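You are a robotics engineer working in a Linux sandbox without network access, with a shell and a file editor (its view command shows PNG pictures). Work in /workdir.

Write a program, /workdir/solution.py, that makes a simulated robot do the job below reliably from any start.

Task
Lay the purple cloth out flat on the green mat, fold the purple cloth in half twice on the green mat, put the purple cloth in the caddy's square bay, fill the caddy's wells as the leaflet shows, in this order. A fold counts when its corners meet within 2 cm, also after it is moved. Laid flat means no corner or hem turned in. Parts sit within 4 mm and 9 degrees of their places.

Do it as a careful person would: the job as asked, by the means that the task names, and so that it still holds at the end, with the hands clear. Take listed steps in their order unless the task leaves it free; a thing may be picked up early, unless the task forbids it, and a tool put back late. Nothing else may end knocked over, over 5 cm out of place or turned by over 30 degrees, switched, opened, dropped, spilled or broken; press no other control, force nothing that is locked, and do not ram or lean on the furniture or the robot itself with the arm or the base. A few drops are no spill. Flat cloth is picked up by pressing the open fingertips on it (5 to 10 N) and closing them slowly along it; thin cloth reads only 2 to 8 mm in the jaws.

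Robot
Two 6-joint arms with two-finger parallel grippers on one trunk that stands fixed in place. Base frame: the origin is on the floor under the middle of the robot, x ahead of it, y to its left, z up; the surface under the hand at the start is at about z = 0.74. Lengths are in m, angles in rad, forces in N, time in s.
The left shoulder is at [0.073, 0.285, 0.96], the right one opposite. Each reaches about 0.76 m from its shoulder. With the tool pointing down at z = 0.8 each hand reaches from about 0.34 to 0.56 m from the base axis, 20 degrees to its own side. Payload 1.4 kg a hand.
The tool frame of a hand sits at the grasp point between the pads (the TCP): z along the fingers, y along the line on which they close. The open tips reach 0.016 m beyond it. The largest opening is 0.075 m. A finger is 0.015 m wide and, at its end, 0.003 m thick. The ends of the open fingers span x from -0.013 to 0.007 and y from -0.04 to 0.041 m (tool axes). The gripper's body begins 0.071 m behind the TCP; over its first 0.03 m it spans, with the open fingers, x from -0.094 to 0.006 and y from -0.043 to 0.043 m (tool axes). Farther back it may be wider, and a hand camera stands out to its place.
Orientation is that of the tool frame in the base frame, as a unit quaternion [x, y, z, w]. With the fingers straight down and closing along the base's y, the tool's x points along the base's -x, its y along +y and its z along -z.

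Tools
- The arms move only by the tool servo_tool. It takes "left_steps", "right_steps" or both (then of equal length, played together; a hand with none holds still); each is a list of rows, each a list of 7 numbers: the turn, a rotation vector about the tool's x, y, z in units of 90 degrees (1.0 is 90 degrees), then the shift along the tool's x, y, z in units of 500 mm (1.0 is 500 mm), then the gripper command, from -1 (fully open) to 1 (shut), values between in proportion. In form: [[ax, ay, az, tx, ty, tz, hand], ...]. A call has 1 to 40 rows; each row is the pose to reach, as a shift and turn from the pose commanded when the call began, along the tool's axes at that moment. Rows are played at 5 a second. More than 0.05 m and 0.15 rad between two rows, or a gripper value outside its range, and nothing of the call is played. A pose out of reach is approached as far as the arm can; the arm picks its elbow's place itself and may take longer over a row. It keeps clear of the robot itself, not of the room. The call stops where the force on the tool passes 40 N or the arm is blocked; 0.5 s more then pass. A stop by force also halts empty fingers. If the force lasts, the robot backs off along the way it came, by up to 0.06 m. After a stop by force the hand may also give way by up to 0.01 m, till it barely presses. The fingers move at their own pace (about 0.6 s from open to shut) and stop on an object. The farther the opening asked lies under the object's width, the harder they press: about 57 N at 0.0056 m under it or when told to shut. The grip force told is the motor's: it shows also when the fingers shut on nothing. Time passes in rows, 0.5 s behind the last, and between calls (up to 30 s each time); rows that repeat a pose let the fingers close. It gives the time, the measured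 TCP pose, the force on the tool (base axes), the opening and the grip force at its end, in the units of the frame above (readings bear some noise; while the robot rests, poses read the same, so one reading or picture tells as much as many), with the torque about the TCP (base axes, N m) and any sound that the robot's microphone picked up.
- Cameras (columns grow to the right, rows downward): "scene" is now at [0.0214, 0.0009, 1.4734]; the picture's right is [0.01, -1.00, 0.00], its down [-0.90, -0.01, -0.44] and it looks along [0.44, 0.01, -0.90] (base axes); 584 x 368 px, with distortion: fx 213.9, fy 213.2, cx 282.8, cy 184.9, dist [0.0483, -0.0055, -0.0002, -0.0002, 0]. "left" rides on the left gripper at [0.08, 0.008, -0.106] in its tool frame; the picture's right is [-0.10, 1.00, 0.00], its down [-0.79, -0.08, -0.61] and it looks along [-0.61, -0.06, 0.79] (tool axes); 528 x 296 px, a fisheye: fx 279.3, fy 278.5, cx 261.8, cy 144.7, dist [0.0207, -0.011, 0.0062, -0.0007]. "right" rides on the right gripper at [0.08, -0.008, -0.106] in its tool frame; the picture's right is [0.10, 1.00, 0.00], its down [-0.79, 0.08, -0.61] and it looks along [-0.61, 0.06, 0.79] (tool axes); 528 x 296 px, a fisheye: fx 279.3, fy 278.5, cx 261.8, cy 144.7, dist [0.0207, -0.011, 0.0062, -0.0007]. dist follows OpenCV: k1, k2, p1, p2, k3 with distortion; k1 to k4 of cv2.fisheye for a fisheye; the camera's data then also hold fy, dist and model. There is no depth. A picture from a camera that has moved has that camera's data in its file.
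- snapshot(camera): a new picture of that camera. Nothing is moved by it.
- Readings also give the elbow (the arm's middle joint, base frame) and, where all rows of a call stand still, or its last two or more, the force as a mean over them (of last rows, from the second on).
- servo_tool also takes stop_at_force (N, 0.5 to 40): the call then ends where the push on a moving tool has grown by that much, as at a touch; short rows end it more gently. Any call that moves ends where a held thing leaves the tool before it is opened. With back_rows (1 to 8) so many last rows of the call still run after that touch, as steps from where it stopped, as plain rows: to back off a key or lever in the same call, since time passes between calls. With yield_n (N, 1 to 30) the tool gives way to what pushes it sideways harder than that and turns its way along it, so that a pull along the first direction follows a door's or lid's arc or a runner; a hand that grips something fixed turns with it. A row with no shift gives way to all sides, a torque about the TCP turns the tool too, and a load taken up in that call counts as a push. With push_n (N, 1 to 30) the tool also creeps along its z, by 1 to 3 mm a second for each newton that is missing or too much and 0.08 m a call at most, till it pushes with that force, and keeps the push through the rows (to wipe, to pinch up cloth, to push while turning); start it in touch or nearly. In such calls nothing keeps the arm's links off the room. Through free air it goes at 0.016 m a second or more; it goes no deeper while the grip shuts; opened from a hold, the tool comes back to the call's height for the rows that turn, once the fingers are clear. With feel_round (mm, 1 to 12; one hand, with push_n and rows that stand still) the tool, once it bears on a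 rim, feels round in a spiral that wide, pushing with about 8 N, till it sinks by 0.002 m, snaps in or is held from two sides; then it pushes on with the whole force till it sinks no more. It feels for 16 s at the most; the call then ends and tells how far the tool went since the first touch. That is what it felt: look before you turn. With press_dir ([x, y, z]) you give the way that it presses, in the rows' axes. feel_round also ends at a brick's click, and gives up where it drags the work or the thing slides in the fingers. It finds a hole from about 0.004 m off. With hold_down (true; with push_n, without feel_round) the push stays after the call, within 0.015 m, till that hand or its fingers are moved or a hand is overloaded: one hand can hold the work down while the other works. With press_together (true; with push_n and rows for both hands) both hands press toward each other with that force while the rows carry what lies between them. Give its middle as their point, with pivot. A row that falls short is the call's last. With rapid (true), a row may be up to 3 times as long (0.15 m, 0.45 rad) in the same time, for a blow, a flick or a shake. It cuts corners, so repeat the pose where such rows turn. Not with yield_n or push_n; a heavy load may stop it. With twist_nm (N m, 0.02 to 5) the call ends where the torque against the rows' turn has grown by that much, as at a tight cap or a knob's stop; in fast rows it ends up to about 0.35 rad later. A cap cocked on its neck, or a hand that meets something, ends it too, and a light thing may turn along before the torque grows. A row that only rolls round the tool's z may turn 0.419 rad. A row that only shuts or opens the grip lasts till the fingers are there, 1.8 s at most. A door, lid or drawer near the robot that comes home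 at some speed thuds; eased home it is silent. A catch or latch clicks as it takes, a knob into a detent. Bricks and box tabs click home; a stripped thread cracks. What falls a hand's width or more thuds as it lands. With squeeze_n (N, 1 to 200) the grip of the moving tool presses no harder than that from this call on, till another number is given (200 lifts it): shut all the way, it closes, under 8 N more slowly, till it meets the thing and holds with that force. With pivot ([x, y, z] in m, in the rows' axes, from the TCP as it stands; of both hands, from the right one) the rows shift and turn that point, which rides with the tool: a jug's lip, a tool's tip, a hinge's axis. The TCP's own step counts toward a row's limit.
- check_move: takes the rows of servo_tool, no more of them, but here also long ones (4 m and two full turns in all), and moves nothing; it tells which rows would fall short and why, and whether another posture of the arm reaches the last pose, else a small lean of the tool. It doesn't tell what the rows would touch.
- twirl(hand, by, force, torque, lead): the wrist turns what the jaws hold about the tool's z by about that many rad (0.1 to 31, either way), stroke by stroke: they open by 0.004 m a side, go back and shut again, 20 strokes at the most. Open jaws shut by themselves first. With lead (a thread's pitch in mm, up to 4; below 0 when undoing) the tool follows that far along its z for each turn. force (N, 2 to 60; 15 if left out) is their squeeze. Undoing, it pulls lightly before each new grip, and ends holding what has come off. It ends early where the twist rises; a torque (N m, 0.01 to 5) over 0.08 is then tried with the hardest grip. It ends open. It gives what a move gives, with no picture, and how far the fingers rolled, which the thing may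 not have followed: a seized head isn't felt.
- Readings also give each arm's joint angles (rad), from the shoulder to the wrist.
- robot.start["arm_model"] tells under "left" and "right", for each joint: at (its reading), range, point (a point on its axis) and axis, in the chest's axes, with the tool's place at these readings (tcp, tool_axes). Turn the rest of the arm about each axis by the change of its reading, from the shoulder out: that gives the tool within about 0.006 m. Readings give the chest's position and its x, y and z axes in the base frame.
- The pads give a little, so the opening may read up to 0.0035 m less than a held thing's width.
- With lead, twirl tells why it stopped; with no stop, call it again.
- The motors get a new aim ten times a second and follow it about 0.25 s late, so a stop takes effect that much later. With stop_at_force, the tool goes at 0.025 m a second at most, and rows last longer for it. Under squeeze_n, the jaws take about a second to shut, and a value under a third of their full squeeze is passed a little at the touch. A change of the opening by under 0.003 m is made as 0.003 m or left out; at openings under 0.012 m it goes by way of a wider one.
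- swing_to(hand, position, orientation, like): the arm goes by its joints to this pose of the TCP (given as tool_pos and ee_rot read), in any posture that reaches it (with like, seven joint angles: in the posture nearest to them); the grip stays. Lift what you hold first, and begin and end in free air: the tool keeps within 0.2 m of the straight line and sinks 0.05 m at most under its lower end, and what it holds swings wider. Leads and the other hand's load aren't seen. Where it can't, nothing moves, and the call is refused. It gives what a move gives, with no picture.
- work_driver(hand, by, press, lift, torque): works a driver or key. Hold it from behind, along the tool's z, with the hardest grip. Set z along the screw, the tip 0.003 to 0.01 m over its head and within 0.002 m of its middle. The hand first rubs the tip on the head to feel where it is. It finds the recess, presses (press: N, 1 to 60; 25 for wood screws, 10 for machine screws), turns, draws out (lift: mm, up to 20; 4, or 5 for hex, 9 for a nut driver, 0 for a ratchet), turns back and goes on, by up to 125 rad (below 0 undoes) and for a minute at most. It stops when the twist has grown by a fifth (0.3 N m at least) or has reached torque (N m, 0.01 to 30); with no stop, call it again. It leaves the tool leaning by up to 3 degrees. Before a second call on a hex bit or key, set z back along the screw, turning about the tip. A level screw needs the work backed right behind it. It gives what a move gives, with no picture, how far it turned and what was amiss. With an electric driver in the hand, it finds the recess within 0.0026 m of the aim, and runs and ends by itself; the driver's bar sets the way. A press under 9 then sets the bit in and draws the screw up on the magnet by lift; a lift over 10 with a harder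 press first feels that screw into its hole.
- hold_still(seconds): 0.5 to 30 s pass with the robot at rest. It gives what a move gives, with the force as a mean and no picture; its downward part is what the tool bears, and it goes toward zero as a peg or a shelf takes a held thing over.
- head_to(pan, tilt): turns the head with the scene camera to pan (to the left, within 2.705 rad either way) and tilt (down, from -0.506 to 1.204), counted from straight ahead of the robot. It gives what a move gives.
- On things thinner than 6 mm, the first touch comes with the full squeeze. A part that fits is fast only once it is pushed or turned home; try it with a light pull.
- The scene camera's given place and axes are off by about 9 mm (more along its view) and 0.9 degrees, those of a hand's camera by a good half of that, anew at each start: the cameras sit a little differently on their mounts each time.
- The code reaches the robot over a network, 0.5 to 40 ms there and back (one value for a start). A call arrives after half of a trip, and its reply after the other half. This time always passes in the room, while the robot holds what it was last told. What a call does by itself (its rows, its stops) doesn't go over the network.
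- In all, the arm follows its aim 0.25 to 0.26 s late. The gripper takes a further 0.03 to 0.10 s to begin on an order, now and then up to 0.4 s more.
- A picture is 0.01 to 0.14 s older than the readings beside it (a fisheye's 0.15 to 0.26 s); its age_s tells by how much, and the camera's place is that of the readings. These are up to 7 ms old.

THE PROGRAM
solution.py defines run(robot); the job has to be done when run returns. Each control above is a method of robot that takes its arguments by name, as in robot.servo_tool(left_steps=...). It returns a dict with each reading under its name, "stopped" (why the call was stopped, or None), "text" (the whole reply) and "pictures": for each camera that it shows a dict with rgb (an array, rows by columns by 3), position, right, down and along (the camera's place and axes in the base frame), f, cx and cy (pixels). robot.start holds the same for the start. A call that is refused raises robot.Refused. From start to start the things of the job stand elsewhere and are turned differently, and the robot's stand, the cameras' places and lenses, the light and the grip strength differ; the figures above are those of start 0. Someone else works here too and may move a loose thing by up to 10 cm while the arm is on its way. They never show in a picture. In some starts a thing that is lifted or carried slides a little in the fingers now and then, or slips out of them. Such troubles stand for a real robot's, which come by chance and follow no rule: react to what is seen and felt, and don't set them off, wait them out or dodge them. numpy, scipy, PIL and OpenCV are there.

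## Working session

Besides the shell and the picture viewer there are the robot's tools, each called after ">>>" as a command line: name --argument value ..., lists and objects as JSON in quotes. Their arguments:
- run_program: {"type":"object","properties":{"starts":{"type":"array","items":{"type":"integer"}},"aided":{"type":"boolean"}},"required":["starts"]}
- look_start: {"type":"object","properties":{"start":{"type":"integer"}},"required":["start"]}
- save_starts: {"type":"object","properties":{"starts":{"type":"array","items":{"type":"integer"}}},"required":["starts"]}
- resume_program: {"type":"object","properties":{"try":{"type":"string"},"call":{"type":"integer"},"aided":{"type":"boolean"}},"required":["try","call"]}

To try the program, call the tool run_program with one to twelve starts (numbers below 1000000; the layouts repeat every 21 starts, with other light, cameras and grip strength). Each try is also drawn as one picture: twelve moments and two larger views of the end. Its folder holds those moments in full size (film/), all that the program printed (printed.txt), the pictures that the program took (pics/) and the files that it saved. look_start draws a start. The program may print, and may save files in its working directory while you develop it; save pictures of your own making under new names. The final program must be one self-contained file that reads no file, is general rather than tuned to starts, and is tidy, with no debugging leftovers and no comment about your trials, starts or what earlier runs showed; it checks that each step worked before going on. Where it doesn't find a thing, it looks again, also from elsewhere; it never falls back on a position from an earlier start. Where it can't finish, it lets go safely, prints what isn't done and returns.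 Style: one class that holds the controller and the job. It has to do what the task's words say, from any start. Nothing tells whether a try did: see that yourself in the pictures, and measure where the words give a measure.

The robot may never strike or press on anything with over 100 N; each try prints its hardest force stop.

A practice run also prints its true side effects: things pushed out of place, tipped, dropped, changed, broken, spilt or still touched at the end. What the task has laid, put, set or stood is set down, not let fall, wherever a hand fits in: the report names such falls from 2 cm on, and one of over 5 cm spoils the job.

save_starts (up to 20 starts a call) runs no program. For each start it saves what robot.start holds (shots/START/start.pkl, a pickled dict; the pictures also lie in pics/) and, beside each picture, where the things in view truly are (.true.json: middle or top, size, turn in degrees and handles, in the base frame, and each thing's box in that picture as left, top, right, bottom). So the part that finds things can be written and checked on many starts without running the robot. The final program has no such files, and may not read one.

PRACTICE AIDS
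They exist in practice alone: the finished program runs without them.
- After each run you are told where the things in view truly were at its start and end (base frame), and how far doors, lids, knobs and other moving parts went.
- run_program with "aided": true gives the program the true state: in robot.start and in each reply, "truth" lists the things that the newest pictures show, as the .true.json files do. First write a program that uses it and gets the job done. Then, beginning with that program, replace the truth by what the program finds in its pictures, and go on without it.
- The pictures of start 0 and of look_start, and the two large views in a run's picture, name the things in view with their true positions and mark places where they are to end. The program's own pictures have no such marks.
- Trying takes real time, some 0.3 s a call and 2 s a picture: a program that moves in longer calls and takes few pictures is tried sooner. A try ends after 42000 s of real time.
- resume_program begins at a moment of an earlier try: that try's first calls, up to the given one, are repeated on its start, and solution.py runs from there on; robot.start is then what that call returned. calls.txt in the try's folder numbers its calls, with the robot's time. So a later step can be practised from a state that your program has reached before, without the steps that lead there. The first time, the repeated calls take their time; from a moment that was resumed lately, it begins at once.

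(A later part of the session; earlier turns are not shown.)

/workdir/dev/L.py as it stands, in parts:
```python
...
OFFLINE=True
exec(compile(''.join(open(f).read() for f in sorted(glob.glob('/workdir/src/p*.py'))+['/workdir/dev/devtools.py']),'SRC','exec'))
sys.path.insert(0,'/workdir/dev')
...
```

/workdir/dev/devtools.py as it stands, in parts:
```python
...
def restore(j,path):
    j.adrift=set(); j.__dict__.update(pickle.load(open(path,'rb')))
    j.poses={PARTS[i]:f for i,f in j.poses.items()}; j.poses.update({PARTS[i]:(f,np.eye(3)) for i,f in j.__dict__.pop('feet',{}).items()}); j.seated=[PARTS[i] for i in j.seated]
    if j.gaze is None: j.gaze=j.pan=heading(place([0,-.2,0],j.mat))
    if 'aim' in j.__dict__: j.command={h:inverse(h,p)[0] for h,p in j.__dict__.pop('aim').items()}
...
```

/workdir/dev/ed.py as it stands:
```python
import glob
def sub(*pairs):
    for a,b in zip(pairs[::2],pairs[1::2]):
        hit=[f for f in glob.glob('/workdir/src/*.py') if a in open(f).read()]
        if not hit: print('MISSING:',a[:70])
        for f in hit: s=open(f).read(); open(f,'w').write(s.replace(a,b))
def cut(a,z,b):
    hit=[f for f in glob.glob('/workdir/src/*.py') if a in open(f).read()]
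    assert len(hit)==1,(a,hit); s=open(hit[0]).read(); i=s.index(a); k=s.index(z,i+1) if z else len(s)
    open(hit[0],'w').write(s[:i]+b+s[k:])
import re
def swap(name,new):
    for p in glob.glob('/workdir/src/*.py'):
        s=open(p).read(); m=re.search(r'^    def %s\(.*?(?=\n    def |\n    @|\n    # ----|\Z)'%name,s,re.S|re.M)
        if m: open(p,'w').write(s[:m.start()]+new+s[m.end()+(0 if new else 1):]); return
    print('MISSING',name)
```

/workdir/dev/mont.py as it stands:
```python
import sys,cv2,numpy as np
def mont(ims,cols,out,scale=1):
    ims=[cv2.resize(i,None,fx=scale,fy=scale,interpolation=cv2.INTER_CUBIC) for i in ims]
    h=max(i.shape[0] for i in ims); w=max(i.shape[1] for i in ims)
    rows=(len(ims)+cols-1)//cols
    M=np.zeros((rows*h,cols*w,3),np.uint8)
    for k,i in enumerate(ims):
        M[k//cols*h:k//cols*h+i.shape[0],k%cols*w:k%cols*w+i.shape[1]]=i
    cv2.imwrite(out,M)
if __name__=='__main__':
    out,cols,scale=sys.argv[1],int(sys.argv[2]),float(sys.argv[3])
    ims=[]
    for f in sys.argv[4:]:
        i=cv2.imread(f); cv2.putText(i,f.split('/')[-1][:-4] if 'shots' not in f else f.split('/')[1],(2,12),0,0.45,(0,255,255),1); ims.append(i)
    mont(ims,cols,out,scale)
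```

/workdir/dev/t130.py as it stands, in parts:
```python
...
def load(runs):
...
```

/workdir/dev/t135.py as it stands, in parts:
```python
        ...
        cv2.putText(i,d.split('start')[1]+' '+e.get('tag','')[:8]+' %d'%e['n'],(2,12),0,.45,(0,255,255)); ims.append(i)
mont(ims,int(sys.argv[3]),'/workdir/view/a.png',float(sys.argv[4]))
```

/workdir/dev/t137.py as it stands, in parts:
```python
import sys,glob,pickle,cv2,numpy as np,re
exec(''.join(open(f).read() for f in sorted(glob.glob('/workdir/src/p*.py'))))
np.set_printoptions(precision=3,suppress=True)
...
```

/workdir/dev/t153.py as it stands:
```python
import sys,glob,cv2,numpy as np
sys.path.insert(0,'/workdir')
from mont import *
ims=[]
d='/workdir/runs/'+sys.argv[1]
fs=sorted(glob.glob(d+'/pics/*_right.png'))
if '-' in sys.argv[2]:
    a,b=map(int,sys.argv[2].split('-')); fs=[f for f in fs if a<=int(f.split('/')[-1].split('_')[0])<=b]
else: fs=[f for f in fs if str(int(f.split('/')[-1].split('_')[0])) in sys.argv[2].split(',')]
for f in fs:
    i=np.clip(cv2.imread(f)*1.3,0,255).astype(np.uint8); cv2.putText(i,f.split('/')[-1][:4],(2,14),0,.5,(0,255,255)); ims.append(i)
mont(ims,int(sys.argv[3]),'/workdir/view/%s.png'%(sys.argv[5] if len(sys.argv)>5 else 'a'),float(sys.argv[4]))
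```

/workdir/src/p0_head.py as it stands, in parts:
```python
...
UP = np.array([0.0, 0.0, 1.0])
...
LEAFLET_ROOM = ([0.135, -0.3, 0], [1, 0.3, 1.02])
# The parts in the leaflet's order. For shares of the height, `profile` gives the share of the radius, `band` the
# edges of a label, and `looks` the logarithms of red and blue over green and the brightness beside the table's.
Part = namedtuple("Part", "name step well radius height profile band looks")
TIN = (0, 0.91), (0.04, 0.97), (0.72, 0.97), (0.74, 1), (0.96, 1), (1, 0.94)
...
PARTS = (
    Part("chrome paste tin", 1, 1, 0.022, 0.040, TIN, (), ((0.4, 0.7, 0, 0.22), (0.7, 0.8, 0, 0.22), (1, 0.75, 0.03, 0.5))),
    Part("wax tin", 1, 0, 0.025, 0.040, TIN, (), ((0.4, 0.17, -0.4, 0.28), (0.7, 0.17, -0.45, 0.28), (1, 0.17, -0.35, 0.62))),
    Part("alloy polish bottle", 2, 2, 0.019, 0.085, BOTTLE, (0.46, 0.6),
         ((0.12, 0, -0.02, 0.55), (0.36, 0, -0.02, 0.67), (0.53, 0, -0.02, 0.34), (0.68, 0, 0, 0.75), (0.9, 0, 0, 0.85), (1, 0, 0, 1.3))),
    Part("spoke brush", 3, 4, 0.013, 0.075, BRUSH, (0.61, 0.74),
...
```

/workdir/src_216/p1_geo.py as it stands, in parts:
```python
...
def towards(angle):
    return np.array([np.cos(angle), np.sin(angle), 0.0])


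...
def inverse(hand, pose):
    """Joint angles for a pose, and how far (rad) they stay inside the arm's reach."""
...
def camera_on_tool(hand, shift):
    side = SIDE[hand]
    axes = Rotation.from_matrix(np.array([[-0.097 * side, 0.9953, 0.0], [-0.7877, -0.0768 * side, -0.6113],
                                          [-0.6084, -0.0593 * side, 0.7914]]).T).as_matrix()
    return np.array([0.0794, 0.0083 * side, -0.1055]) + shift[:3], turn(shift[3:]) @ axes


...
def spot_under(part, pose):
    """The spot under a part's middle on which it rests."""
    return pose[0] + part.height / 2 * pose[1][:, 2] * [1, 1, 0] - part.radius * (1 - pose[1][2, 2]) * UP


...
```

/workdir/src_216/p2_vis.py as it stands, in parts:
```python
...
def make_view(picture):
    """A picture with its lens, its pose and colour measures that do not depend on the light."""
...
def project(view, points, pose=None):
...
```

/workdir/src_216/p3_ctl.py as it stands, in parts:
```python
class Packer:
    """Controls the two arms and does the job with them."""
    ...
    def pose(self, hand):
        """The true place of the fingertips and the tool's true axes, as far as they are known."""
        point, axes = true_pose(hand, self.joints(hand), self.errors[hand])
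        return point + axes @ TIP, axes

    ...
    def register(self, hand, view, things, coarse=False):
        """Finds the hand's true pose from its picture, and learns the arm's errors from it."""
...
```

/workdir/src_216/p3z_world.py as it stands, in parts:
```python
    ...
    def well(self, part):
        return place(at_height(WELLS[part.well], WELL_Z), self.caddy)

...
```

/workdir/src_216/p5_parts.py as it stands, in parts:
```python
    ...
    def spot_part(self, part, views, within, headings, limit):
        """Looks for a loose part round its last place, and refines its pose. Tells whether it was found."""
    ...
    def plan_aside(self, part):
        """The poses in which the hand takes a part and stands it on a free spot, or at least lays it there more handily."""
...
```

```bash
cd /workdir && for d in 233_start1014 233_start1021 219_start1007; do echo $d; ls runs/$d/pics | grep png | sed 's/_right.png/r/; s/_scene.png/S/; s/_left.png/l/' | tr '\n' ' ' | cut -c170-330; echo; done; sed -n '212,232p' runs/233_start1023/calls.txt | tr '\n' ';'; echo; grep -h -A11 "GRASP wax" runs/234_start10{23,13}/trace.txt | cut -c1-150
```

```text
233_start1014
 162S 169S 172r 176r 194S 196S 199r 213S 216r 227r 237r 241S 244r 256r 267r 271S 274r 277r 289r 300r 303S 306r 309r 321r 333r 336S 339r 342r 354r 364r 368S 371r 

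233_start1021
 193l 195r 219S 223l 225r 242l 244r 253S 257l 262l 265l 281l 283S 290S 293r 297r 318S 320S 323r 334S 337r 340r 352r 362r 365S 368r 379r 390r 393S 396r 408r 419r 

219_start1007
 156S 165S 168r 172r 193S 195S 198r 211S 214r 226r 237r 240S 243r 255r 265r 268S 271r 275r 295r 299r 303S 306r 319r 329r 332S 335r 338r 350r 360r 363S 366r 369r 

212 346.8 s servo_tool;213 348.5 s servo_tool;214 349.2 s servo_tool;215 349.9 s servo_tool;216 351.1 s servo_tool;217 352.2 s servo_tool;218 353.5 s servo_tool;219 355.1 s servo_tool;220 358.6 s servo_tool;221 358.6 s snapshot;222 364.7 s servo_tool;223 365.7 s hold_still;224 365.8 s snapshot;225 375.0 s servo_tool;226 376.0 s hold_still;227 376.0 s snapshot;228 377.8 s servo_tool;229 378.8 s hold_still;230 378.8 s snapshot;231 380.8 s servo_tool;232 383.9 s servo_tool;
GRASP wax tin est-true(tool) (-1 2 0) axes [[-0.83, -0.53, -0.2], [-0.54, 0.84, 0.0], [0.17, 0.11, -0.98]]
186 wax t grasp true-well (-178 71 -6) tilt 0 ctr-tip(tool) (17 -2 92) held  w70.1 F [-2 -1  0]
187 wax t grasp.touch true-well (-178 71 -6) tilt 0 ctr-tip(tool) (3 -2 29) held  w70.1 F [0 1 2]
188 wax t grasp.touch.settl true-well (-178 71 -6) tilt 0 ctr-tip(tool) (4 -2 31) held  w70.1 F [-1 -1  0]
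189 wax t grasp.touch true-well (-178 71 -6) tilt 0 ctr-tip(tool) (-4 -1 1) held  w70.1 F [0 0 1]
190 wax t grasp.settl true-well (-178 71 -6) tilt 0 ctr-tip(tool) (-2 -2 3) held  w70.1 F [-2 -3  0]
191 wax t grasp.settl true-well (-178 71 -6) tilt 0 ctr-tip(tool) (-1 -2 2) held  w70.1 F [-1 -1  1]
192 wax t grasp.grip true-well (-178 72 -6) tilt 0 ctr-tip(tool) (-1 -1 2) held  w48.5 F [-2  0  1]
193 wax t carry true-well (-6 2 31) tilt 7 ctr-tip(tool) (-0 -2 0) held (-4 1 33) w48.5 F [-3  0 -1]
DIP wax tin aim (0 0 0) side [-0.2   0.98  0.  ] z [ 0.19  0.04 -0.98] held (4 0 21) [-0.18 -0.   -0.98] dist 0.439 cost 0.14
196 wax t dip_p true-well (-0 2 19) tilt 7 ctr-tip(tool) (-1 1 2) held (-0 -3 24) w48.5 F [-4 -1 -1]
197 wax t dip_p.settl true-well (2 3 23) tilt 7 ctr-tip(tool) (-0 -0 3) held (2 0 29) w48.5 F [ 4  2 -1]
--
GRASP wax tin est-true(tool) (0 -0 -0) axes [[-0.92, 0.25, -0.3], [0.26, 0.97, 0.0], [0.29, -0.08, -0.96]]
183 wax t grasp true-well (-159 -17 -6) tilt 0 ctr-tip(tool) (28 -1 90) held  w69.6 F [-3  2  0]
184 wax t grasp.touch true-well (-159 -17 -6) tilt 0 ctr-tip(tool) (6 0 28) held  w69.6 F [1 0 1]
185 wax t grasp.touch.settl true-well (-159 -17 -6) tilt 0 ctr-tip(tool) (11 1 32) held  w69.6 F [-2  0  0]
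186 wax t grasp.touch.settl true-well (-159 -17 -6) tilt 0 ctr-tip(tool) (12 -0 31) held  w69.6 F [ 3 -1  0]
187 wax t grasp.touch.settl true-well (-159 -17 -6) tilt 0 ctr-tip(tool) (6 1 29) held  w69.6 F [2 0 0]
188 wax t grasp.touch true-well (-159 -17 -6) tilt 0 ctr-tip(tool) (-2 -0 0) held  w69.6 F [0 0 1]
189 wax t grasp.settl true-well (-159 -17 -6) tilt 0 ctr-tip(tool) (-1 1 2) held  w69.6 F [ 1  0 -2]
190 wax t grasp.settl true-well (-159 -17 -6) tilt 0 ctr-tip(tool) (3 0 4) held  w69.6 F [-1  0 -2]
191 wax t grasp.grip true-well (-159 -17 -6) tilt 0 ctr-tip(tool) (3 0 4) held  w48.3 F [0 0 0]
192 wax t carry true-well (-3 3 30) tilt 7 ctr-tip(tool) (4 -2 2) held (-2 3 31) w48.3 F [2 0 0]
DIP wax tin aim (0 1 0) side [0.16 0.99 0.  ] z [ 0.29 -0.05 -0.96] held (10 -0 21) [-0.28 -0.   -0.96] dist 0.525 cost 0.18
```

```bash
cd /workdir && cat > dev/t154.py <<'EOF'
import sys,glob,cv2,numpy as np
sys.path.insert(0,'/workdir')
from mont import *
ims=[]
for d,ns in (('233_start1013',(205,208,222)),('233_start1014',(196,199,213)),('233_start1021',(320,323,334)),('219_start1007',(195,198,211)),('233_start1013',(253,256,269))):
  for n in ns:
    f=glob.glob('/workdir/runs/%s/pics/%03d_*.png'%(d,n))[0]; i=np.clip(cv2.imread(f)*1.2,0,255).astype(np.uint8)
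    if 'scene' in f: i=cv2.resize(i[140:140+118,260:260+211],(528,296),interpolation=cv2.INTER_CUBIC)
    cv2.putText(i,d[-4:]+' %d'%n,(2,14),0,.5,(0,0,255)); ims.append(i)
mont(ims,3,'/workdir/view/a.png',.85)
EOF
python3 dev/t154.py
```

```text
(no output)
```

View /workdir/view/a.png

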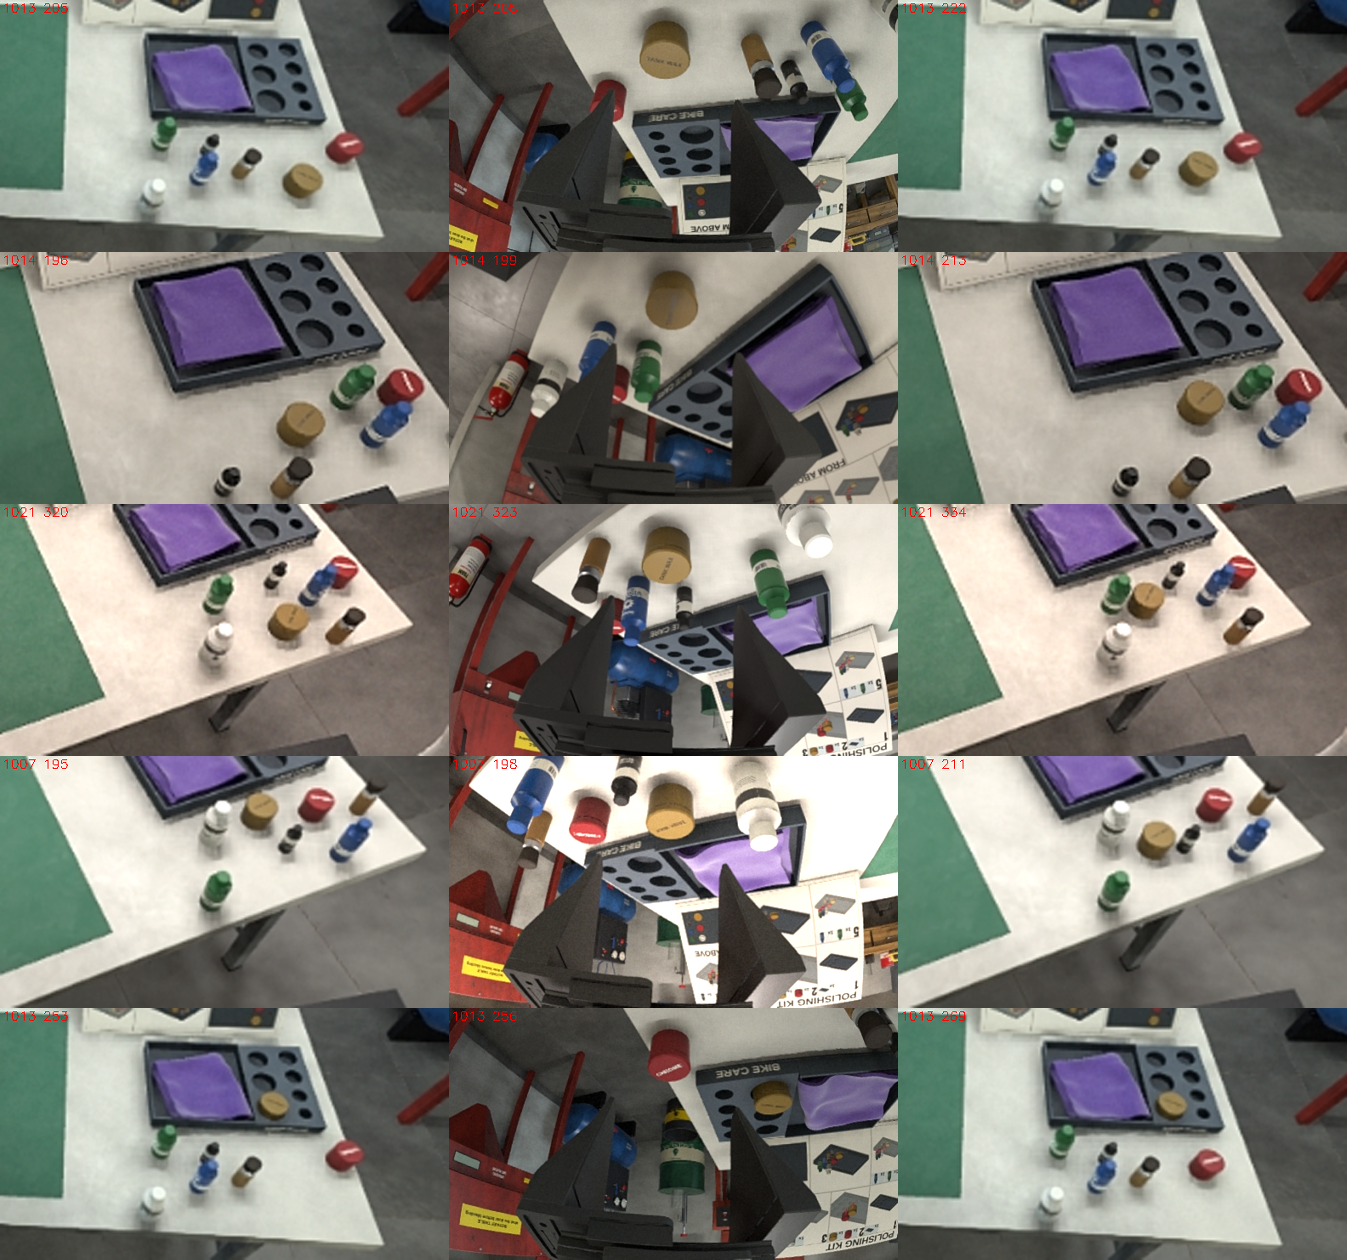

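```bash
cd /workdir && python3 dev/t153.py 233_start1023 346,371,395,420,445,470,493,516 4 .75 a; grep -n "def holding_pose" -A12 src/*.py; grep -n "def lying_axes" -A6 src/*.py; grep -n "def spot_under" -A6 src/*.py; grep -n "def part_guesses" -B32 -A22 src/p2_vis.py; grep -n "def hand_points" -A22 src/*.py; grep -ln "lying\|set_aside" dev/e*.py dev/t*.py
```

```text
src/p1_geo.py:88:def holding_pose(foot, height, facing, lean):
src/p1_geo.py-89-    """The fingertips' pose with the pads round an upright part, this high over its foot."""
src/p1_geo.py-90-    axes = tool_axes(facing, lean)
src/p1_geo.py-91-    return foot + height * UP + axes @ [0.003, 0, 0.01], axes
src/p1_geo.py-92-
src/p1_geo.py-93-
src/p1_geo.py-94-def between(start, end, share):
src/p1_geo.py-95-    return (start[0] + share * (end[0] - start[0]),
src/p1_geo.py-96-            start[1] @ turn(share * turn_of(start[1].T @ end[1])))
src/p1_geo.py-97-
src/p1_geo.py-98-
src/p1_geo.py-99-def stride(start, end, length, angle):
src/p1_geo.py-100-    """How many steps of this length and this angle lie between two poses."""
src/p1_geo.py:243:def lying_axes(angle):
src/p1_geo.py-244-    """The axes of a part that has fallen over towards this heading."""
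src/p1_geo.py-245-    return about_z(angle) @ about_y(np.pi / 2)
src/p1_geo.py-246-
src/p1_geo.py-247-
src/p1_geo.py-248-def spot_under(part, pose):
src/p1_geo.py-249-    """The spot under a part's middle on which it rests."""
src/p1_geo.py:248:def spot_under(part, pose):
src/p1_geo.py-249-    """The spot under a part's middle on which it rests."""
src/p1_geo.py-250-    return pose[0] + part.height / 2 * pose[1][:, 2] * [1, 1, 0] - part.radius * (1 - pose[1][2, 2]) * UP
src/p1_geo.py-251-
src/p1_geo.py-252-
src/p1_geo.py-253-def arm_points(hand, q):
src/p1_geo.py-254-    """Points along the middle of an arm, from the shoulder to the fingertips and the camera."""
336-
337-    def pixels(share, angle, scale=1.0):
338-        facing = np.where((share == 0) | (share == 1), np.sign(sight @ axis)[:, None], 1)
339-        spoke = np.cos(angle) * facing * front + np.sin(angle) * across
340-        return project(view, feet + share * part.height * axis + scale * part_radius(part, share) * spoke)
341-
342-    def average(misfit, spots, share, unknown):
343-        sunk = (feet[:, 2] == WELL_Z) & (share[..., 0] * part.height < BLOCK_Z - WELL_Z)
344-        return np.select([sunk, sample(view.hidden, spots, 1) > 0.5], [0.65 * unknown + lying, unknown], misfit).mean(0)
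345-
346-    looks = np.repeat(part.looks[:-1] if lying > 0.5 else part.looks, 4, 0)[:, None]
347-    share, angle = looks[..., :1], np.resize([-0.9, -0.3, 0.3, 0.9], (len(looks), 1, 1))
348-    spots = pixels(share, angle * np.where(share == 1, 2.6, 1), np.where(share == 1, 0.55, 1))
349-    colours = sample(np.dstack([view.red, view.blue, np.log(view.value + 0.02)]), spots)
350-    tint, level = looks[..., 1:3], looks[..., 3]
351-    shade = colours[..., 2] - np.log(level)
352-    shade -= np.clip(np.median(shade, 0), -0.7 + 0.4 * lying, 0.1 + 0.5 * lying)
353-    extreme = (level == level.max()) * 1.0 - (level == level.min())
354-    misfit = (((colours[..., :2] - tint) ** 2).sum(2) / (0.05 + 0.33 * np.linalg.norm(tint, axis=2)) ** 2
355-              + (shade / np.where(shade * extreme > 0, 1.5, 0.2)) ** 2)
356-    inside = average(misfit / (misfit + 3), spots, share, 0.45)
357-
358-    rim = [(share, side * np.pi / 2, 0.002, 0) for share in (0.07, 0.2, 0.35, 0.5, 0.65, 0.77, 0.9) for side in (1, -1)]
359-    rim += [(end, np.pi * end + angle, 0, 0.01) for end in (0, 1) for angle in (-1.0, -0.5, 0, 0.5, 1.0)]
360-    rim += [(share, angle, 0, 0.01) for share in part.band for angle in (-0.7, 0, 0.7)]
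361-    share, angle, up, round_ = np.array(rim).T[..., None, None]
362-    spots = pixels(share, angle)
363-    x, y = np.moveaxis(unit(pixels(share + up, angle + round_) - spots), -1, 0)
364-    field = sample(edge_field(view, 0.0008 * view.focal[0] / np.linalg.norm(sight, axis=1).mean()), spots)
365-    return (inside + average(1 - field[..., 0] * (x * x - y * y) - field[..., 1] * 2 * x * y, spots, share, 0.8)) / 2
366-
367-
368:def part_guesses(views, part, spots, headings):
369-    """The part standing, or lying with its top towards one of `headings`, with its middle over each of `spots`.
370-
371-    Gives the misfits and the feet, each by posture and spot, and the axes of each posture.
372-    """
373-    postures = [np.eye(3)] + [lying_axes(angle) for angle in headings]
374-    feet = [spots] + [spots + part.radius * UP - part.height / 2 * towards(angle) for angle in headings]
375-    misfits = [np.mean([part_misfit(view, part, row, axes[:, 2]) for view in views], 0) + 0.02 * (1 - axes[2, 2])
376-               for row, axes in zip(feet, postures)]
377-    return np.array(misfits), feet, postures
378-
379-
380-def part_mask(view, part, pose):
381-    """The pixels that a part covers."""
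382-    spokes = np.array([towards(angle) for angle in np.arange(0, 6.2, 0.4)])
383-    rings = [pose[0] + ((radius * part.radius + 0.002) * spokes + share * part.height * UP) @ pose[1].T for share, radius in part.profile]
384-    mask = np.zeros(view.value.shape, np.float32)
385-    if (pose[0] - view.pose[0]) @ view.pose[1][:, 2] > 0.03:
386-        cv2.fillConvexPoly(mask, cv2.convexHull(project(view, np.concatenate(rings)).round().astype(np.int32)), 1)
387-    return mask
388-
389-
390-def part_edges(part, eye):
src/p1_geo.py:219:def hand_points(opening):
src/p1_geo.py-220-    """Points on the fingers, and on the rest of the hand with its camera, counted from the fingertips."""
src/p1_geo.py-221-    finger = outline(np.r_[FINGER, [[-0.06, 0.015, -0.06]]], 0.005)[0] + [0, opening / 2, 0]
src/p1_geo.py-222-    body = [outline([[x, -0.048, z], [x, 0.048, z], [back, 0.048, z], [back, -0.048, z]], 0.012)[0]
src/p1_geo.py-223-            for x, back, z in ((0.008, -0.094, -0.069), (-0.025, -0.06, -0.069), (0.01, -0.094, -0.1),
src/p1_geo.py-224-                               (0.01, -0.09, -0.135), (0, -0.085, -0.17), (0, -0.085, -0.21))]
src/p1_geo.py-225-    eye, lens = camera_on_tool("right", np.zeros(6))
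src/p1_geo.py-226-    body += [outline([[-0.024, -0.022, z], [0.024, -0.022, z], [0.024, 0.022, z], [-0.024, 0.022, z]], 0.01)[0] @ lens.T + eye
src/p1_geo.py-227-             for z in (0.0, -0.015, -0.03)]
src/p1_geo.py-228-    return np.r_[finger, finger * [1, -1, 1]] - TIP, np.concatenate(body) - TIP
src/p1_geo.py-229-
src/p1_geo.py-230-
src/p1_geo.py-231-def gap_to_box(points, low, high):
src/p1_geo.py-232-    beyond = np.maximum(low - points, points - high)
src/p1_geo.py-233-    return np.linalg.norm(np.maximum(beyond, 0), axis=-1) + np.minimum(beyond.max(-1), 0)
src/p1_geo.py-234-
src/p1_geo.py-235-
src/p1_geo.py-236-def gap_to_part(points, part, pose):
src/p1_geo.py-237-    offset = (points - pose[0]) @ pose[1]
src/p1_geo.py-238-    spots = np.stack([np.hypot(offset[..., 0], offset[..., 1]), offset[..., 2]], -1)
src/p1_geo.py-239-    return np.minimum(gap_to_box(spots, [-1, 0], [part.radius, 0.78 * part.height]),
src/p1_geo.py-240-                      gap_to_box(spots, [-1, 0], [part.radius * part.profile[-2][1], part.height]))
src/p1_geo.py-241-
dev/e93.py
dev/t33.py
```

View /workdir/view/a.png

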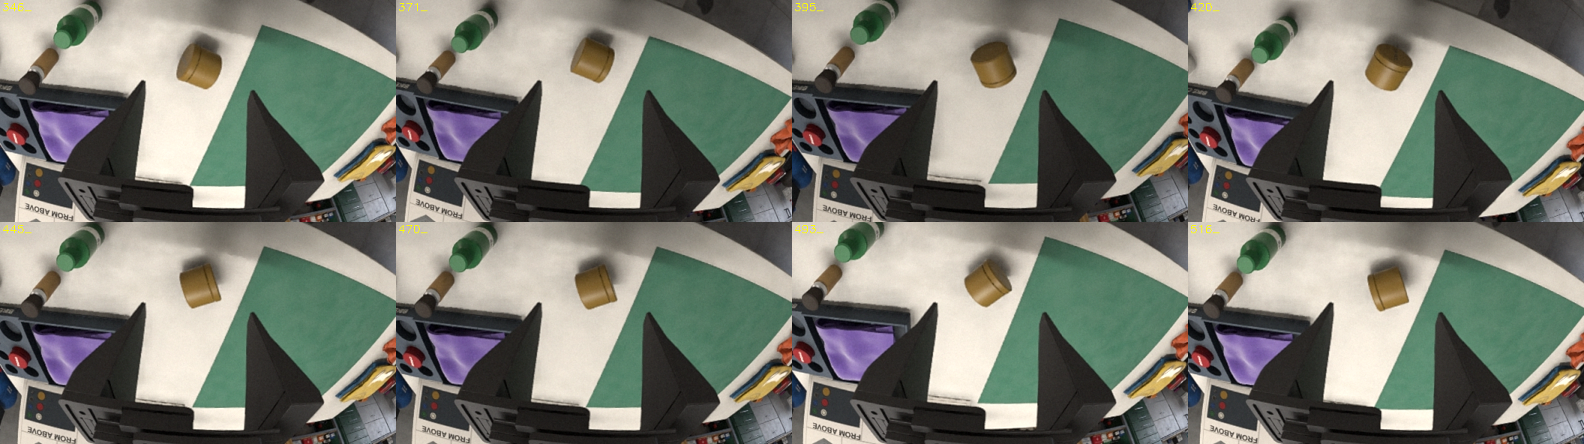

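```bash
cd /workdir && sed -n 325,336p src/p2_vis.py; sed -n 390,415p src/p2_vis.py; cat runs/233_start1023/pics/346_right.json | tr -d ' \n' | cut -c1-500; echo; cat > dev/t155.py <<'EOF'
import sys,glob,pickle,cv2,json,numpy as np
sys.path.insert(0,'/workdir')
from mont import *
OFFLINE=True
exec(''.join(open(f).read() for f in sorted(glob.glob('/workdir/src/p*.py')))+open('/workdir/dev/devtools.py').read())
def job(path):
    j=Packer.__new__(Packer); j.held={}; j.lost={}; restore(j,path); return j
def loadview(j,f):
    p=json.load(open(f[:-4]+'.json')); p['rgb']=cv2.imread(f)[...,::-1].copy(); v=make_view(p)
    eye,lens=camera_on_tool('right',np.zeros(6)); ax=v.pose[1]@lens.T; v.joints=inverse('right',(v.pose[0]-ax@eye,ax))[0]; v.opening=.075
    j.register('right',v,('mat','caddy')); return v
def draw(v,p,pose,txt=''):
    k=4; c=project(v,pose[0]+pose[1][:,2]*p.height/2).astype(int); i=cv2.resize(np.pad(v.rgb[...,::-1],((60,60),(60,60),(0,0)))[c[1]+10:c[1]+110,c[0]+10:c[0]+110],None,fx=k,fy=k,interpolation=cv2.INTER_CUBIC)
    for sh,col in ((0,(255,0,0)),(1,(0,0,255)),(.73,(0,255,0))):
        P=pose[0]+(np.array([p.radius*towards(a) for a in np.arange(0,6.3,.2)])+sh*p.height*UP)@pose[1].T
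        for u in (project(v,P)-c+50.5)*k: cv2.circle(i,tuple(u.astype(int)),1,col,-1)
    cv2.putText(i,txt,(2,14),0,.5,(0,0,255)); return i
if __name__=='__main__':
  j=job('/workdir/runs/234_start1023/state_parts.pkl'); p=PARTS[1]; ims=[]; j.seated=[PARTS[0]]; j.poses[PARTS[0]]=j.well(PARTS[0]),np.eye(3)
  for n in (263,320,346,371,395,420,445,470,493,516,538):
    j.poses[p]=np.array([.386,.075,.74] if n>330 else [.35,-.225,.74]),np.eye(3)
    v=loadview(j,'/workdir/runs/233_start1023/pics/%d_right.png'%n)
    if n==538: break
    ok=j.spot_part(p,[v],.056,np.arange(0,6.2,.3),.56); pose=j.poses[p]
    try: a,b,pl=j.plan_aside(p); R=b[1]@a[1].T@pose[1]; t='up %.1f tilt0 %.2f z1 %s'%(R[2,2],np.arccos(-a[1][2,2]),np.round(b[1][:,2],1))
    except Trouble: t='none'
    print(n,ok,spot_under(p,pose),np.round(pose[1][:,2],2),t); ims.append(draw(v,p,pose,str(n)))
  mont(ims,5,'/workdir/view/a.png',.75)
EOF
python3 dev/t155.py
```

```text
    image = np.sqrt(view.colour)
    x, y = (cv2.Sobel(image, cv2.CV_32F, *order, scale=1 / 8) for order in ((1, 0), (0, 1)))
    field = cv2.GaussianBlur(np.dstack([(y * y - x * x).sum(2), -2 * (x * y).sum(2), (x * x + y * y).sum(2)]), (0, 0), blur)
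    return field[..., :2] / (field[..., 2:] + 0.012 ** 2)


def part_misfit(view, part, feet, axis):
    """For each of these places of its foot, how badly the part's colours and outline fit the picture (0 to 1)."""
    sight, lying = view.pose[0] - feet - part.height / 2 * axis, 1 - axis[2]
    across = unit(np.cross(axis, sight))
    front = np.cross(across, axis)

def part_edges(part, eye):
    """The outline of a part that stands at the origin, as seen from `eye`."""
    front, edges = heading(eye), []
    for share, middle in ((0, front), (1, front + np.pi * (eye[2] > part.height))):
        radius = part_radius(part, share)
        spokes = np.array([towards(middle + angle) for angle in np.linspace(-1.1, 1.1, int(radius / 0.0009))])
        edges.append(("part", share * part.height * UP + radius * spokes, np.cross(UP, spokes)))
    shares = np.arange(0.002, part.height, 0.002) / part.height
    shares = shares[(shares < 0.66) | (shares > 0.86)]
    for side in (1, -1):
        spoke = towards(front + side * np.arccos(min(part.radius / np.hypot(*eye[:2]), 1)))
        points = np.outer(part_radius(part, shares), spoke) + np.outer(shares * part.height, UP)
        edges.append(("part", points, np.tile(UP, (len(points), 1))))
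    return edges


def fit_part(view, part, pose, spread, reach=0.005):
    """Moves the part's pose (foot and axes) onto its outline."""
    def camera_for(change):
        foot, axes = compose(pose, nudged((np.zeros(3), np.eye(3)), change))
        return axes.T @ (view.pose[0] - foot), axes.T @ view.pose[1]

    pixels = reach * view.focal[0] / np.linalg.norm(view.pose[0] - pose[0])
    change = fit_edges(view, camera_for, lambda eye: part_edges(part, eye), np.array(spread),
                       np.geomspace(max(pixels, 3), 3, 3).round(), 0.8)[0]
    return compose(pose, nudged((np.zeros(3), np.eye(3)), change))
{"position":[0.2724,0.0447,0.9861],"right":[-0.0483,0.9892,0.1385],"down":[0.6904,-0.0671,0.7203],"along":[0.7217,0.1303,-0.6798],"f":279.3,"cx":261.8,"cy":144.7,"fy":278.5,"dist":[0.0207,-0.011,0.0062,-0.0007],"model":"fisheye","age_s":0.231}

263 True [ 0.346 -0.235  0.74 ] [-0.5   0.86  0.  ] none
320 True [ 0.346 -0.234  0.74 ] [-0.46  0.89  0.  ] none
346 True [0.419 0.065 0.74 ] [ 0.95 -0.33  0.  ] up 0.0 tilt0 0.00 z1 [ 0.  0. -1.]
371 True [0.398 0.069 0.74 ] [ 0.96 -0.28  0.  ] up 0.0 tilt0 0.00 z1 [-0.  0. -1.]
395 True [0.426 0.058 0.74 ] [0.94 0.34 0.  ] up 0.0 tilt0 0.23 z1 [-0.2  0.1 -1. ]
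420 True [0.395 0.062 0.74 ] [ 0.96 -0.28  0.  ] up 0.0 tilt0 0.00 z1 [-0.  0. -1.]
445 True [0.418 0.062 0.74 ] [ 0.42 -0.91  0.  ] up 0.0 tilt0 0.00 z1 [-0.  0. -1.]
470 True [0.412 0.064 0.74 ] [0.98 0.2  0.  ] up 0.0 tilt0 0.23 z1 [-0.2  0.1 -1. ]
493 True [0.427 0.073 0.74 ] [-0.74  0.68  0.  ] up 0.0 tilt0 0.00 z1 [-0.  0. -1.]
516 True [0.417 0.072 0.74 ] [ 0.42 -0.91  0.  ] up 1.0 tilt0 0.72 z1 [ 0.5  0.6 -0.7]
```

View /workdir/view/a.png

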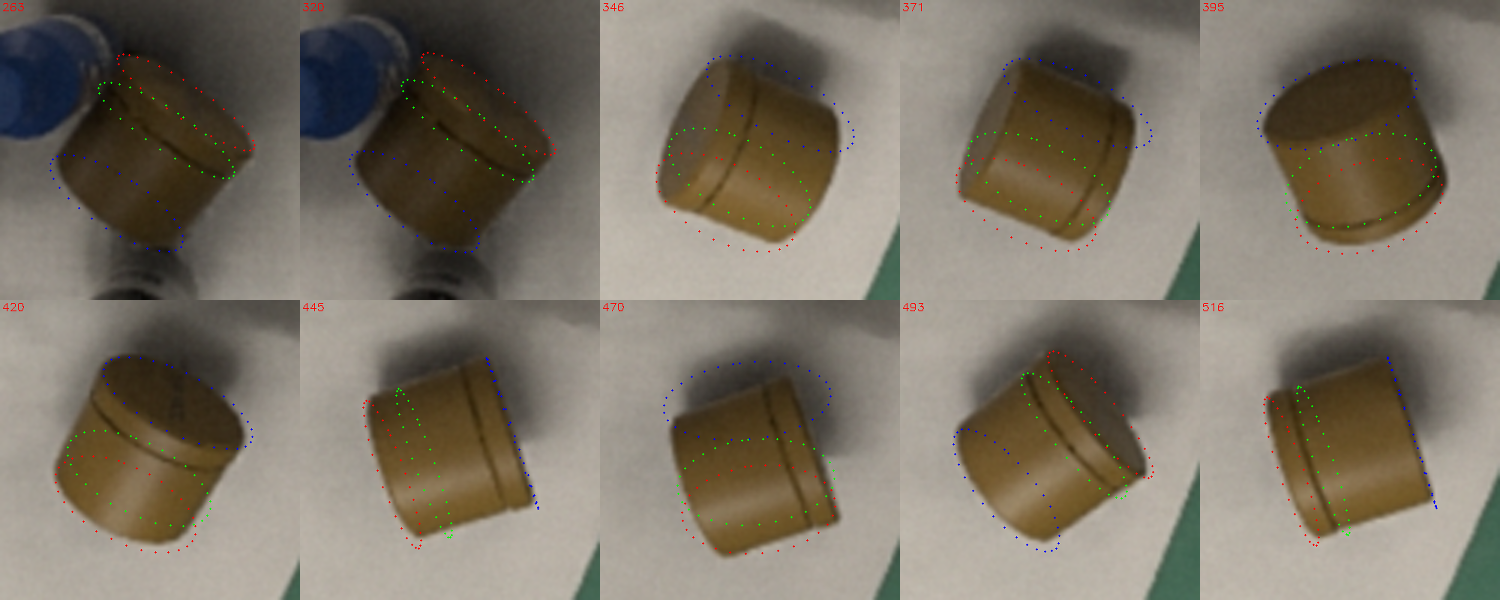

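```bash
cd /workdir && cp -r src /tmp/src_233 && grep -n "def search_edges" -A22 src/p2_vis.py; grep -n "def fit_edges" -A30 src/p2_vis.py; grep -n "def part_radius" -A4 src/*.py; python3 - <<'EOF'
import sys
sys.path.insert(0,'dev')
from ed import *
sub('0.022, 0.040, TIN, (), ','0.022, 0.040, TIN, (0.8,), ')
sub('0.025, 0.040, TIN, (), ','0.025, 0.040, TIN, (0.8,), ')
sub('''`band` the
# edges of a label, and''','''`band` the
# edges of a label or lid, and''')
EOF
python3 dev/t155.py
```

```text
202:def search_edges(view, pose_for, edges_for, spread, reaches, rings):
203-    """The best of the fits that start from no change, and from this many rings of level shifts round it."""
204-    shifts = [0.007 * ring * towards(angle) for ring in range(rings + 1) for angle in np.linspace(0, 2 * np.pi, 5 * ring + 2)[1:]]
205-    fits = [fit_edges(view, pose_for, edges_for, spread, reaches, start=np.r_[shift, 0 * spread[3:]]) for shift in shifts]
206-    return max(fits, key=lambda fit: fit[2] - np.linalg.norm(fit[0] / spread))
207-
208-
209-def cloth_shape(view, frame, xs, ys, z):
210-    """The cloth's outline, area and corners within a patch of the table, or None."""
211-    points, step = grid(frame, xs, ys, z), xs[1] - xs[0]
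212-    pixels = project(view, points)
213-    hidden = sample(view.hidden, pixels, 1) > 0
214-    hidden[[0, -1]] = hidden[:, [0, -1]] = True
215-    mask = ((sample(view.purple, pixels) > 0.5) & ~hidden).astype(np.uint8)
216-    contours = cv2.findContours(mask, cv2.RETR_EXTERNAL, cv2.CHAIN_APPROX_NONE)[0]
217-    contour = max(contours, key=cv2.contourArea, default=None)
218-    if contour is None or cv2.contourArea(contour) * step ** 2 < 0.0004:
219-        return None
220-    mask = cv2.drawContours(np.zeros(mask.shape, np.float32), [contour], -1, 1, -1)
221-    columns, rows = contour[:, 0].T
222-    disc = cv2.getStructuringElement(cv2.MORPH_ELLIPSE, (2 * round(0.016 / step) + 1,) * 2).astype(np.float32)
223-    share = cv2.filter2D(mask, -1, disc / disc.sum())[rows, columns]
224-    inside = cv2.filter2D(mask[..., None] * points, -1, disc / disc.sum())[rows, columns] / share[:, None]
181:def fit_edges(view, pose_for, edges_for, spread, reaches, blur=0.4, start=0.0):
182-    """Finds the small change whose camera pose lays the model's edges on those of the picture.
183-
184-    Gives the change, its information matrix and the number of edge points that agree.
185-    """
186-    change = np.zeros(len(spread)) + start
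187-    for reach in reaches:
188-        pose = pose_for(change)
189-        points, pixels, normals = match_edges(view, edges_for(pose[0]), reach, pose)
190-
191-        def misfit(trial):
192-            across = ((project(view, points, pose_for(trial)) - pixels) * normals).sum(1)
193-            across = across / max(reach / 6, blur)
194-            return np.r_[np.sign(across) * np.sqrt(np.log1p(across ** 2)), trial / spread]
195-
196-        fit = least_squares(misfit, change, x_scale=spread, max_nfev=30)
197-        change = fit.x
198-    slopes = fit.jac[:len(points)]
199-    return change, slopes.T @ slopes, int((np.abs(fit.fun[:len(points)]) < 1.4).sum())
200-
201-
202-def search_edges(view, pose_for, edges_for, spread, reaches, rings):
203-    """The best of the fits that start from no change, and from this many rings of level shifts round it."""
204-    shifts = [0.007 * ring * towards(angle) for ring in range(rings + 1) for angle in np.linspace(0, 2 * np.pi, 5 * ring + 2)[1:]]
205-    fits = [fit_edges(view, pose_for, edges_for, spread, reaches, start=np.r_[shift, 0 * spread[3:]]) for shift in shifts]
206-    return max(fits, key=lambda fit: fit[2] - np.linalg.norm(fit[0] / spread))
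207-
208-
209-def cloth_shape(view, frame, xs, ys, z):
210-    """The cloth's outline, area and corners within a patch of the table, or None."""
211-    points, step = grid(frame, xs, ys, z), xs[1] - xs[0]
src/p2_vis.py:319:def part_radius(part, share):
src/p2_vis.py-320-    return part.radius * np.interp(share, *zip(*part.profile))
src/p2_vis.py-321-
src/p2_vis.py-322-
src/p2_vis.py-323-def edge_field(view, blur):
263 True [ 0.346 -0.234  0.74 ] [-0.46  0.89  0.  ] none
320 True [ 0.346 -0.234  0.74 ] [-0.42  0.91  0.  ] none
346 True [0.423 0.064 0.74 ] [ 0.98 -0.18  0.  ] up 0.0 tilt0 0.23 z1 [-0.2  0.1 -1. ]
371 True [0.401 0.067 0.74 ] [ 0.99 -0.13  0.  ] up 0.0 tilt0 0.23 z1 [-0.2  0.1 -1. ]
395 True [0.426 0.058 0.74 ] [0.94 0.34 0.  ] up 0.0 tilt0 0.23 z1 [-0.2  0.1 -1. ]
420 True [0.395 0.06  0.74 ] [ 0.97 -0.23  0.  ] up 0.0 tilt0 0.00 z1 [-0.  0. -1.]
445 True [0.412 0.06  0.74 ] [0.97 0.25 0.  ] up 0.0 tilt0 0.23 z1 [-0.2  0.1 -1. ]
470 True [0.419 0.066 0.74 ] [-0.42  0.91  0.  ] up 0.0 tilt0 0.23 z1 [-0.2  0.1 -1. ]
493 True [0.427 0.074 0.74 ] [-0.74  0.68  0.  ] up 0.0 tilt0 0.00 z1 [-0.  0. -1.]
516 True [0.417 0.072 0.74 ] [ 0.42 -0.91  0.  ] up 1.0 tilt0 0.72 z1 [ 0.5  0.6 -0.7]
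```

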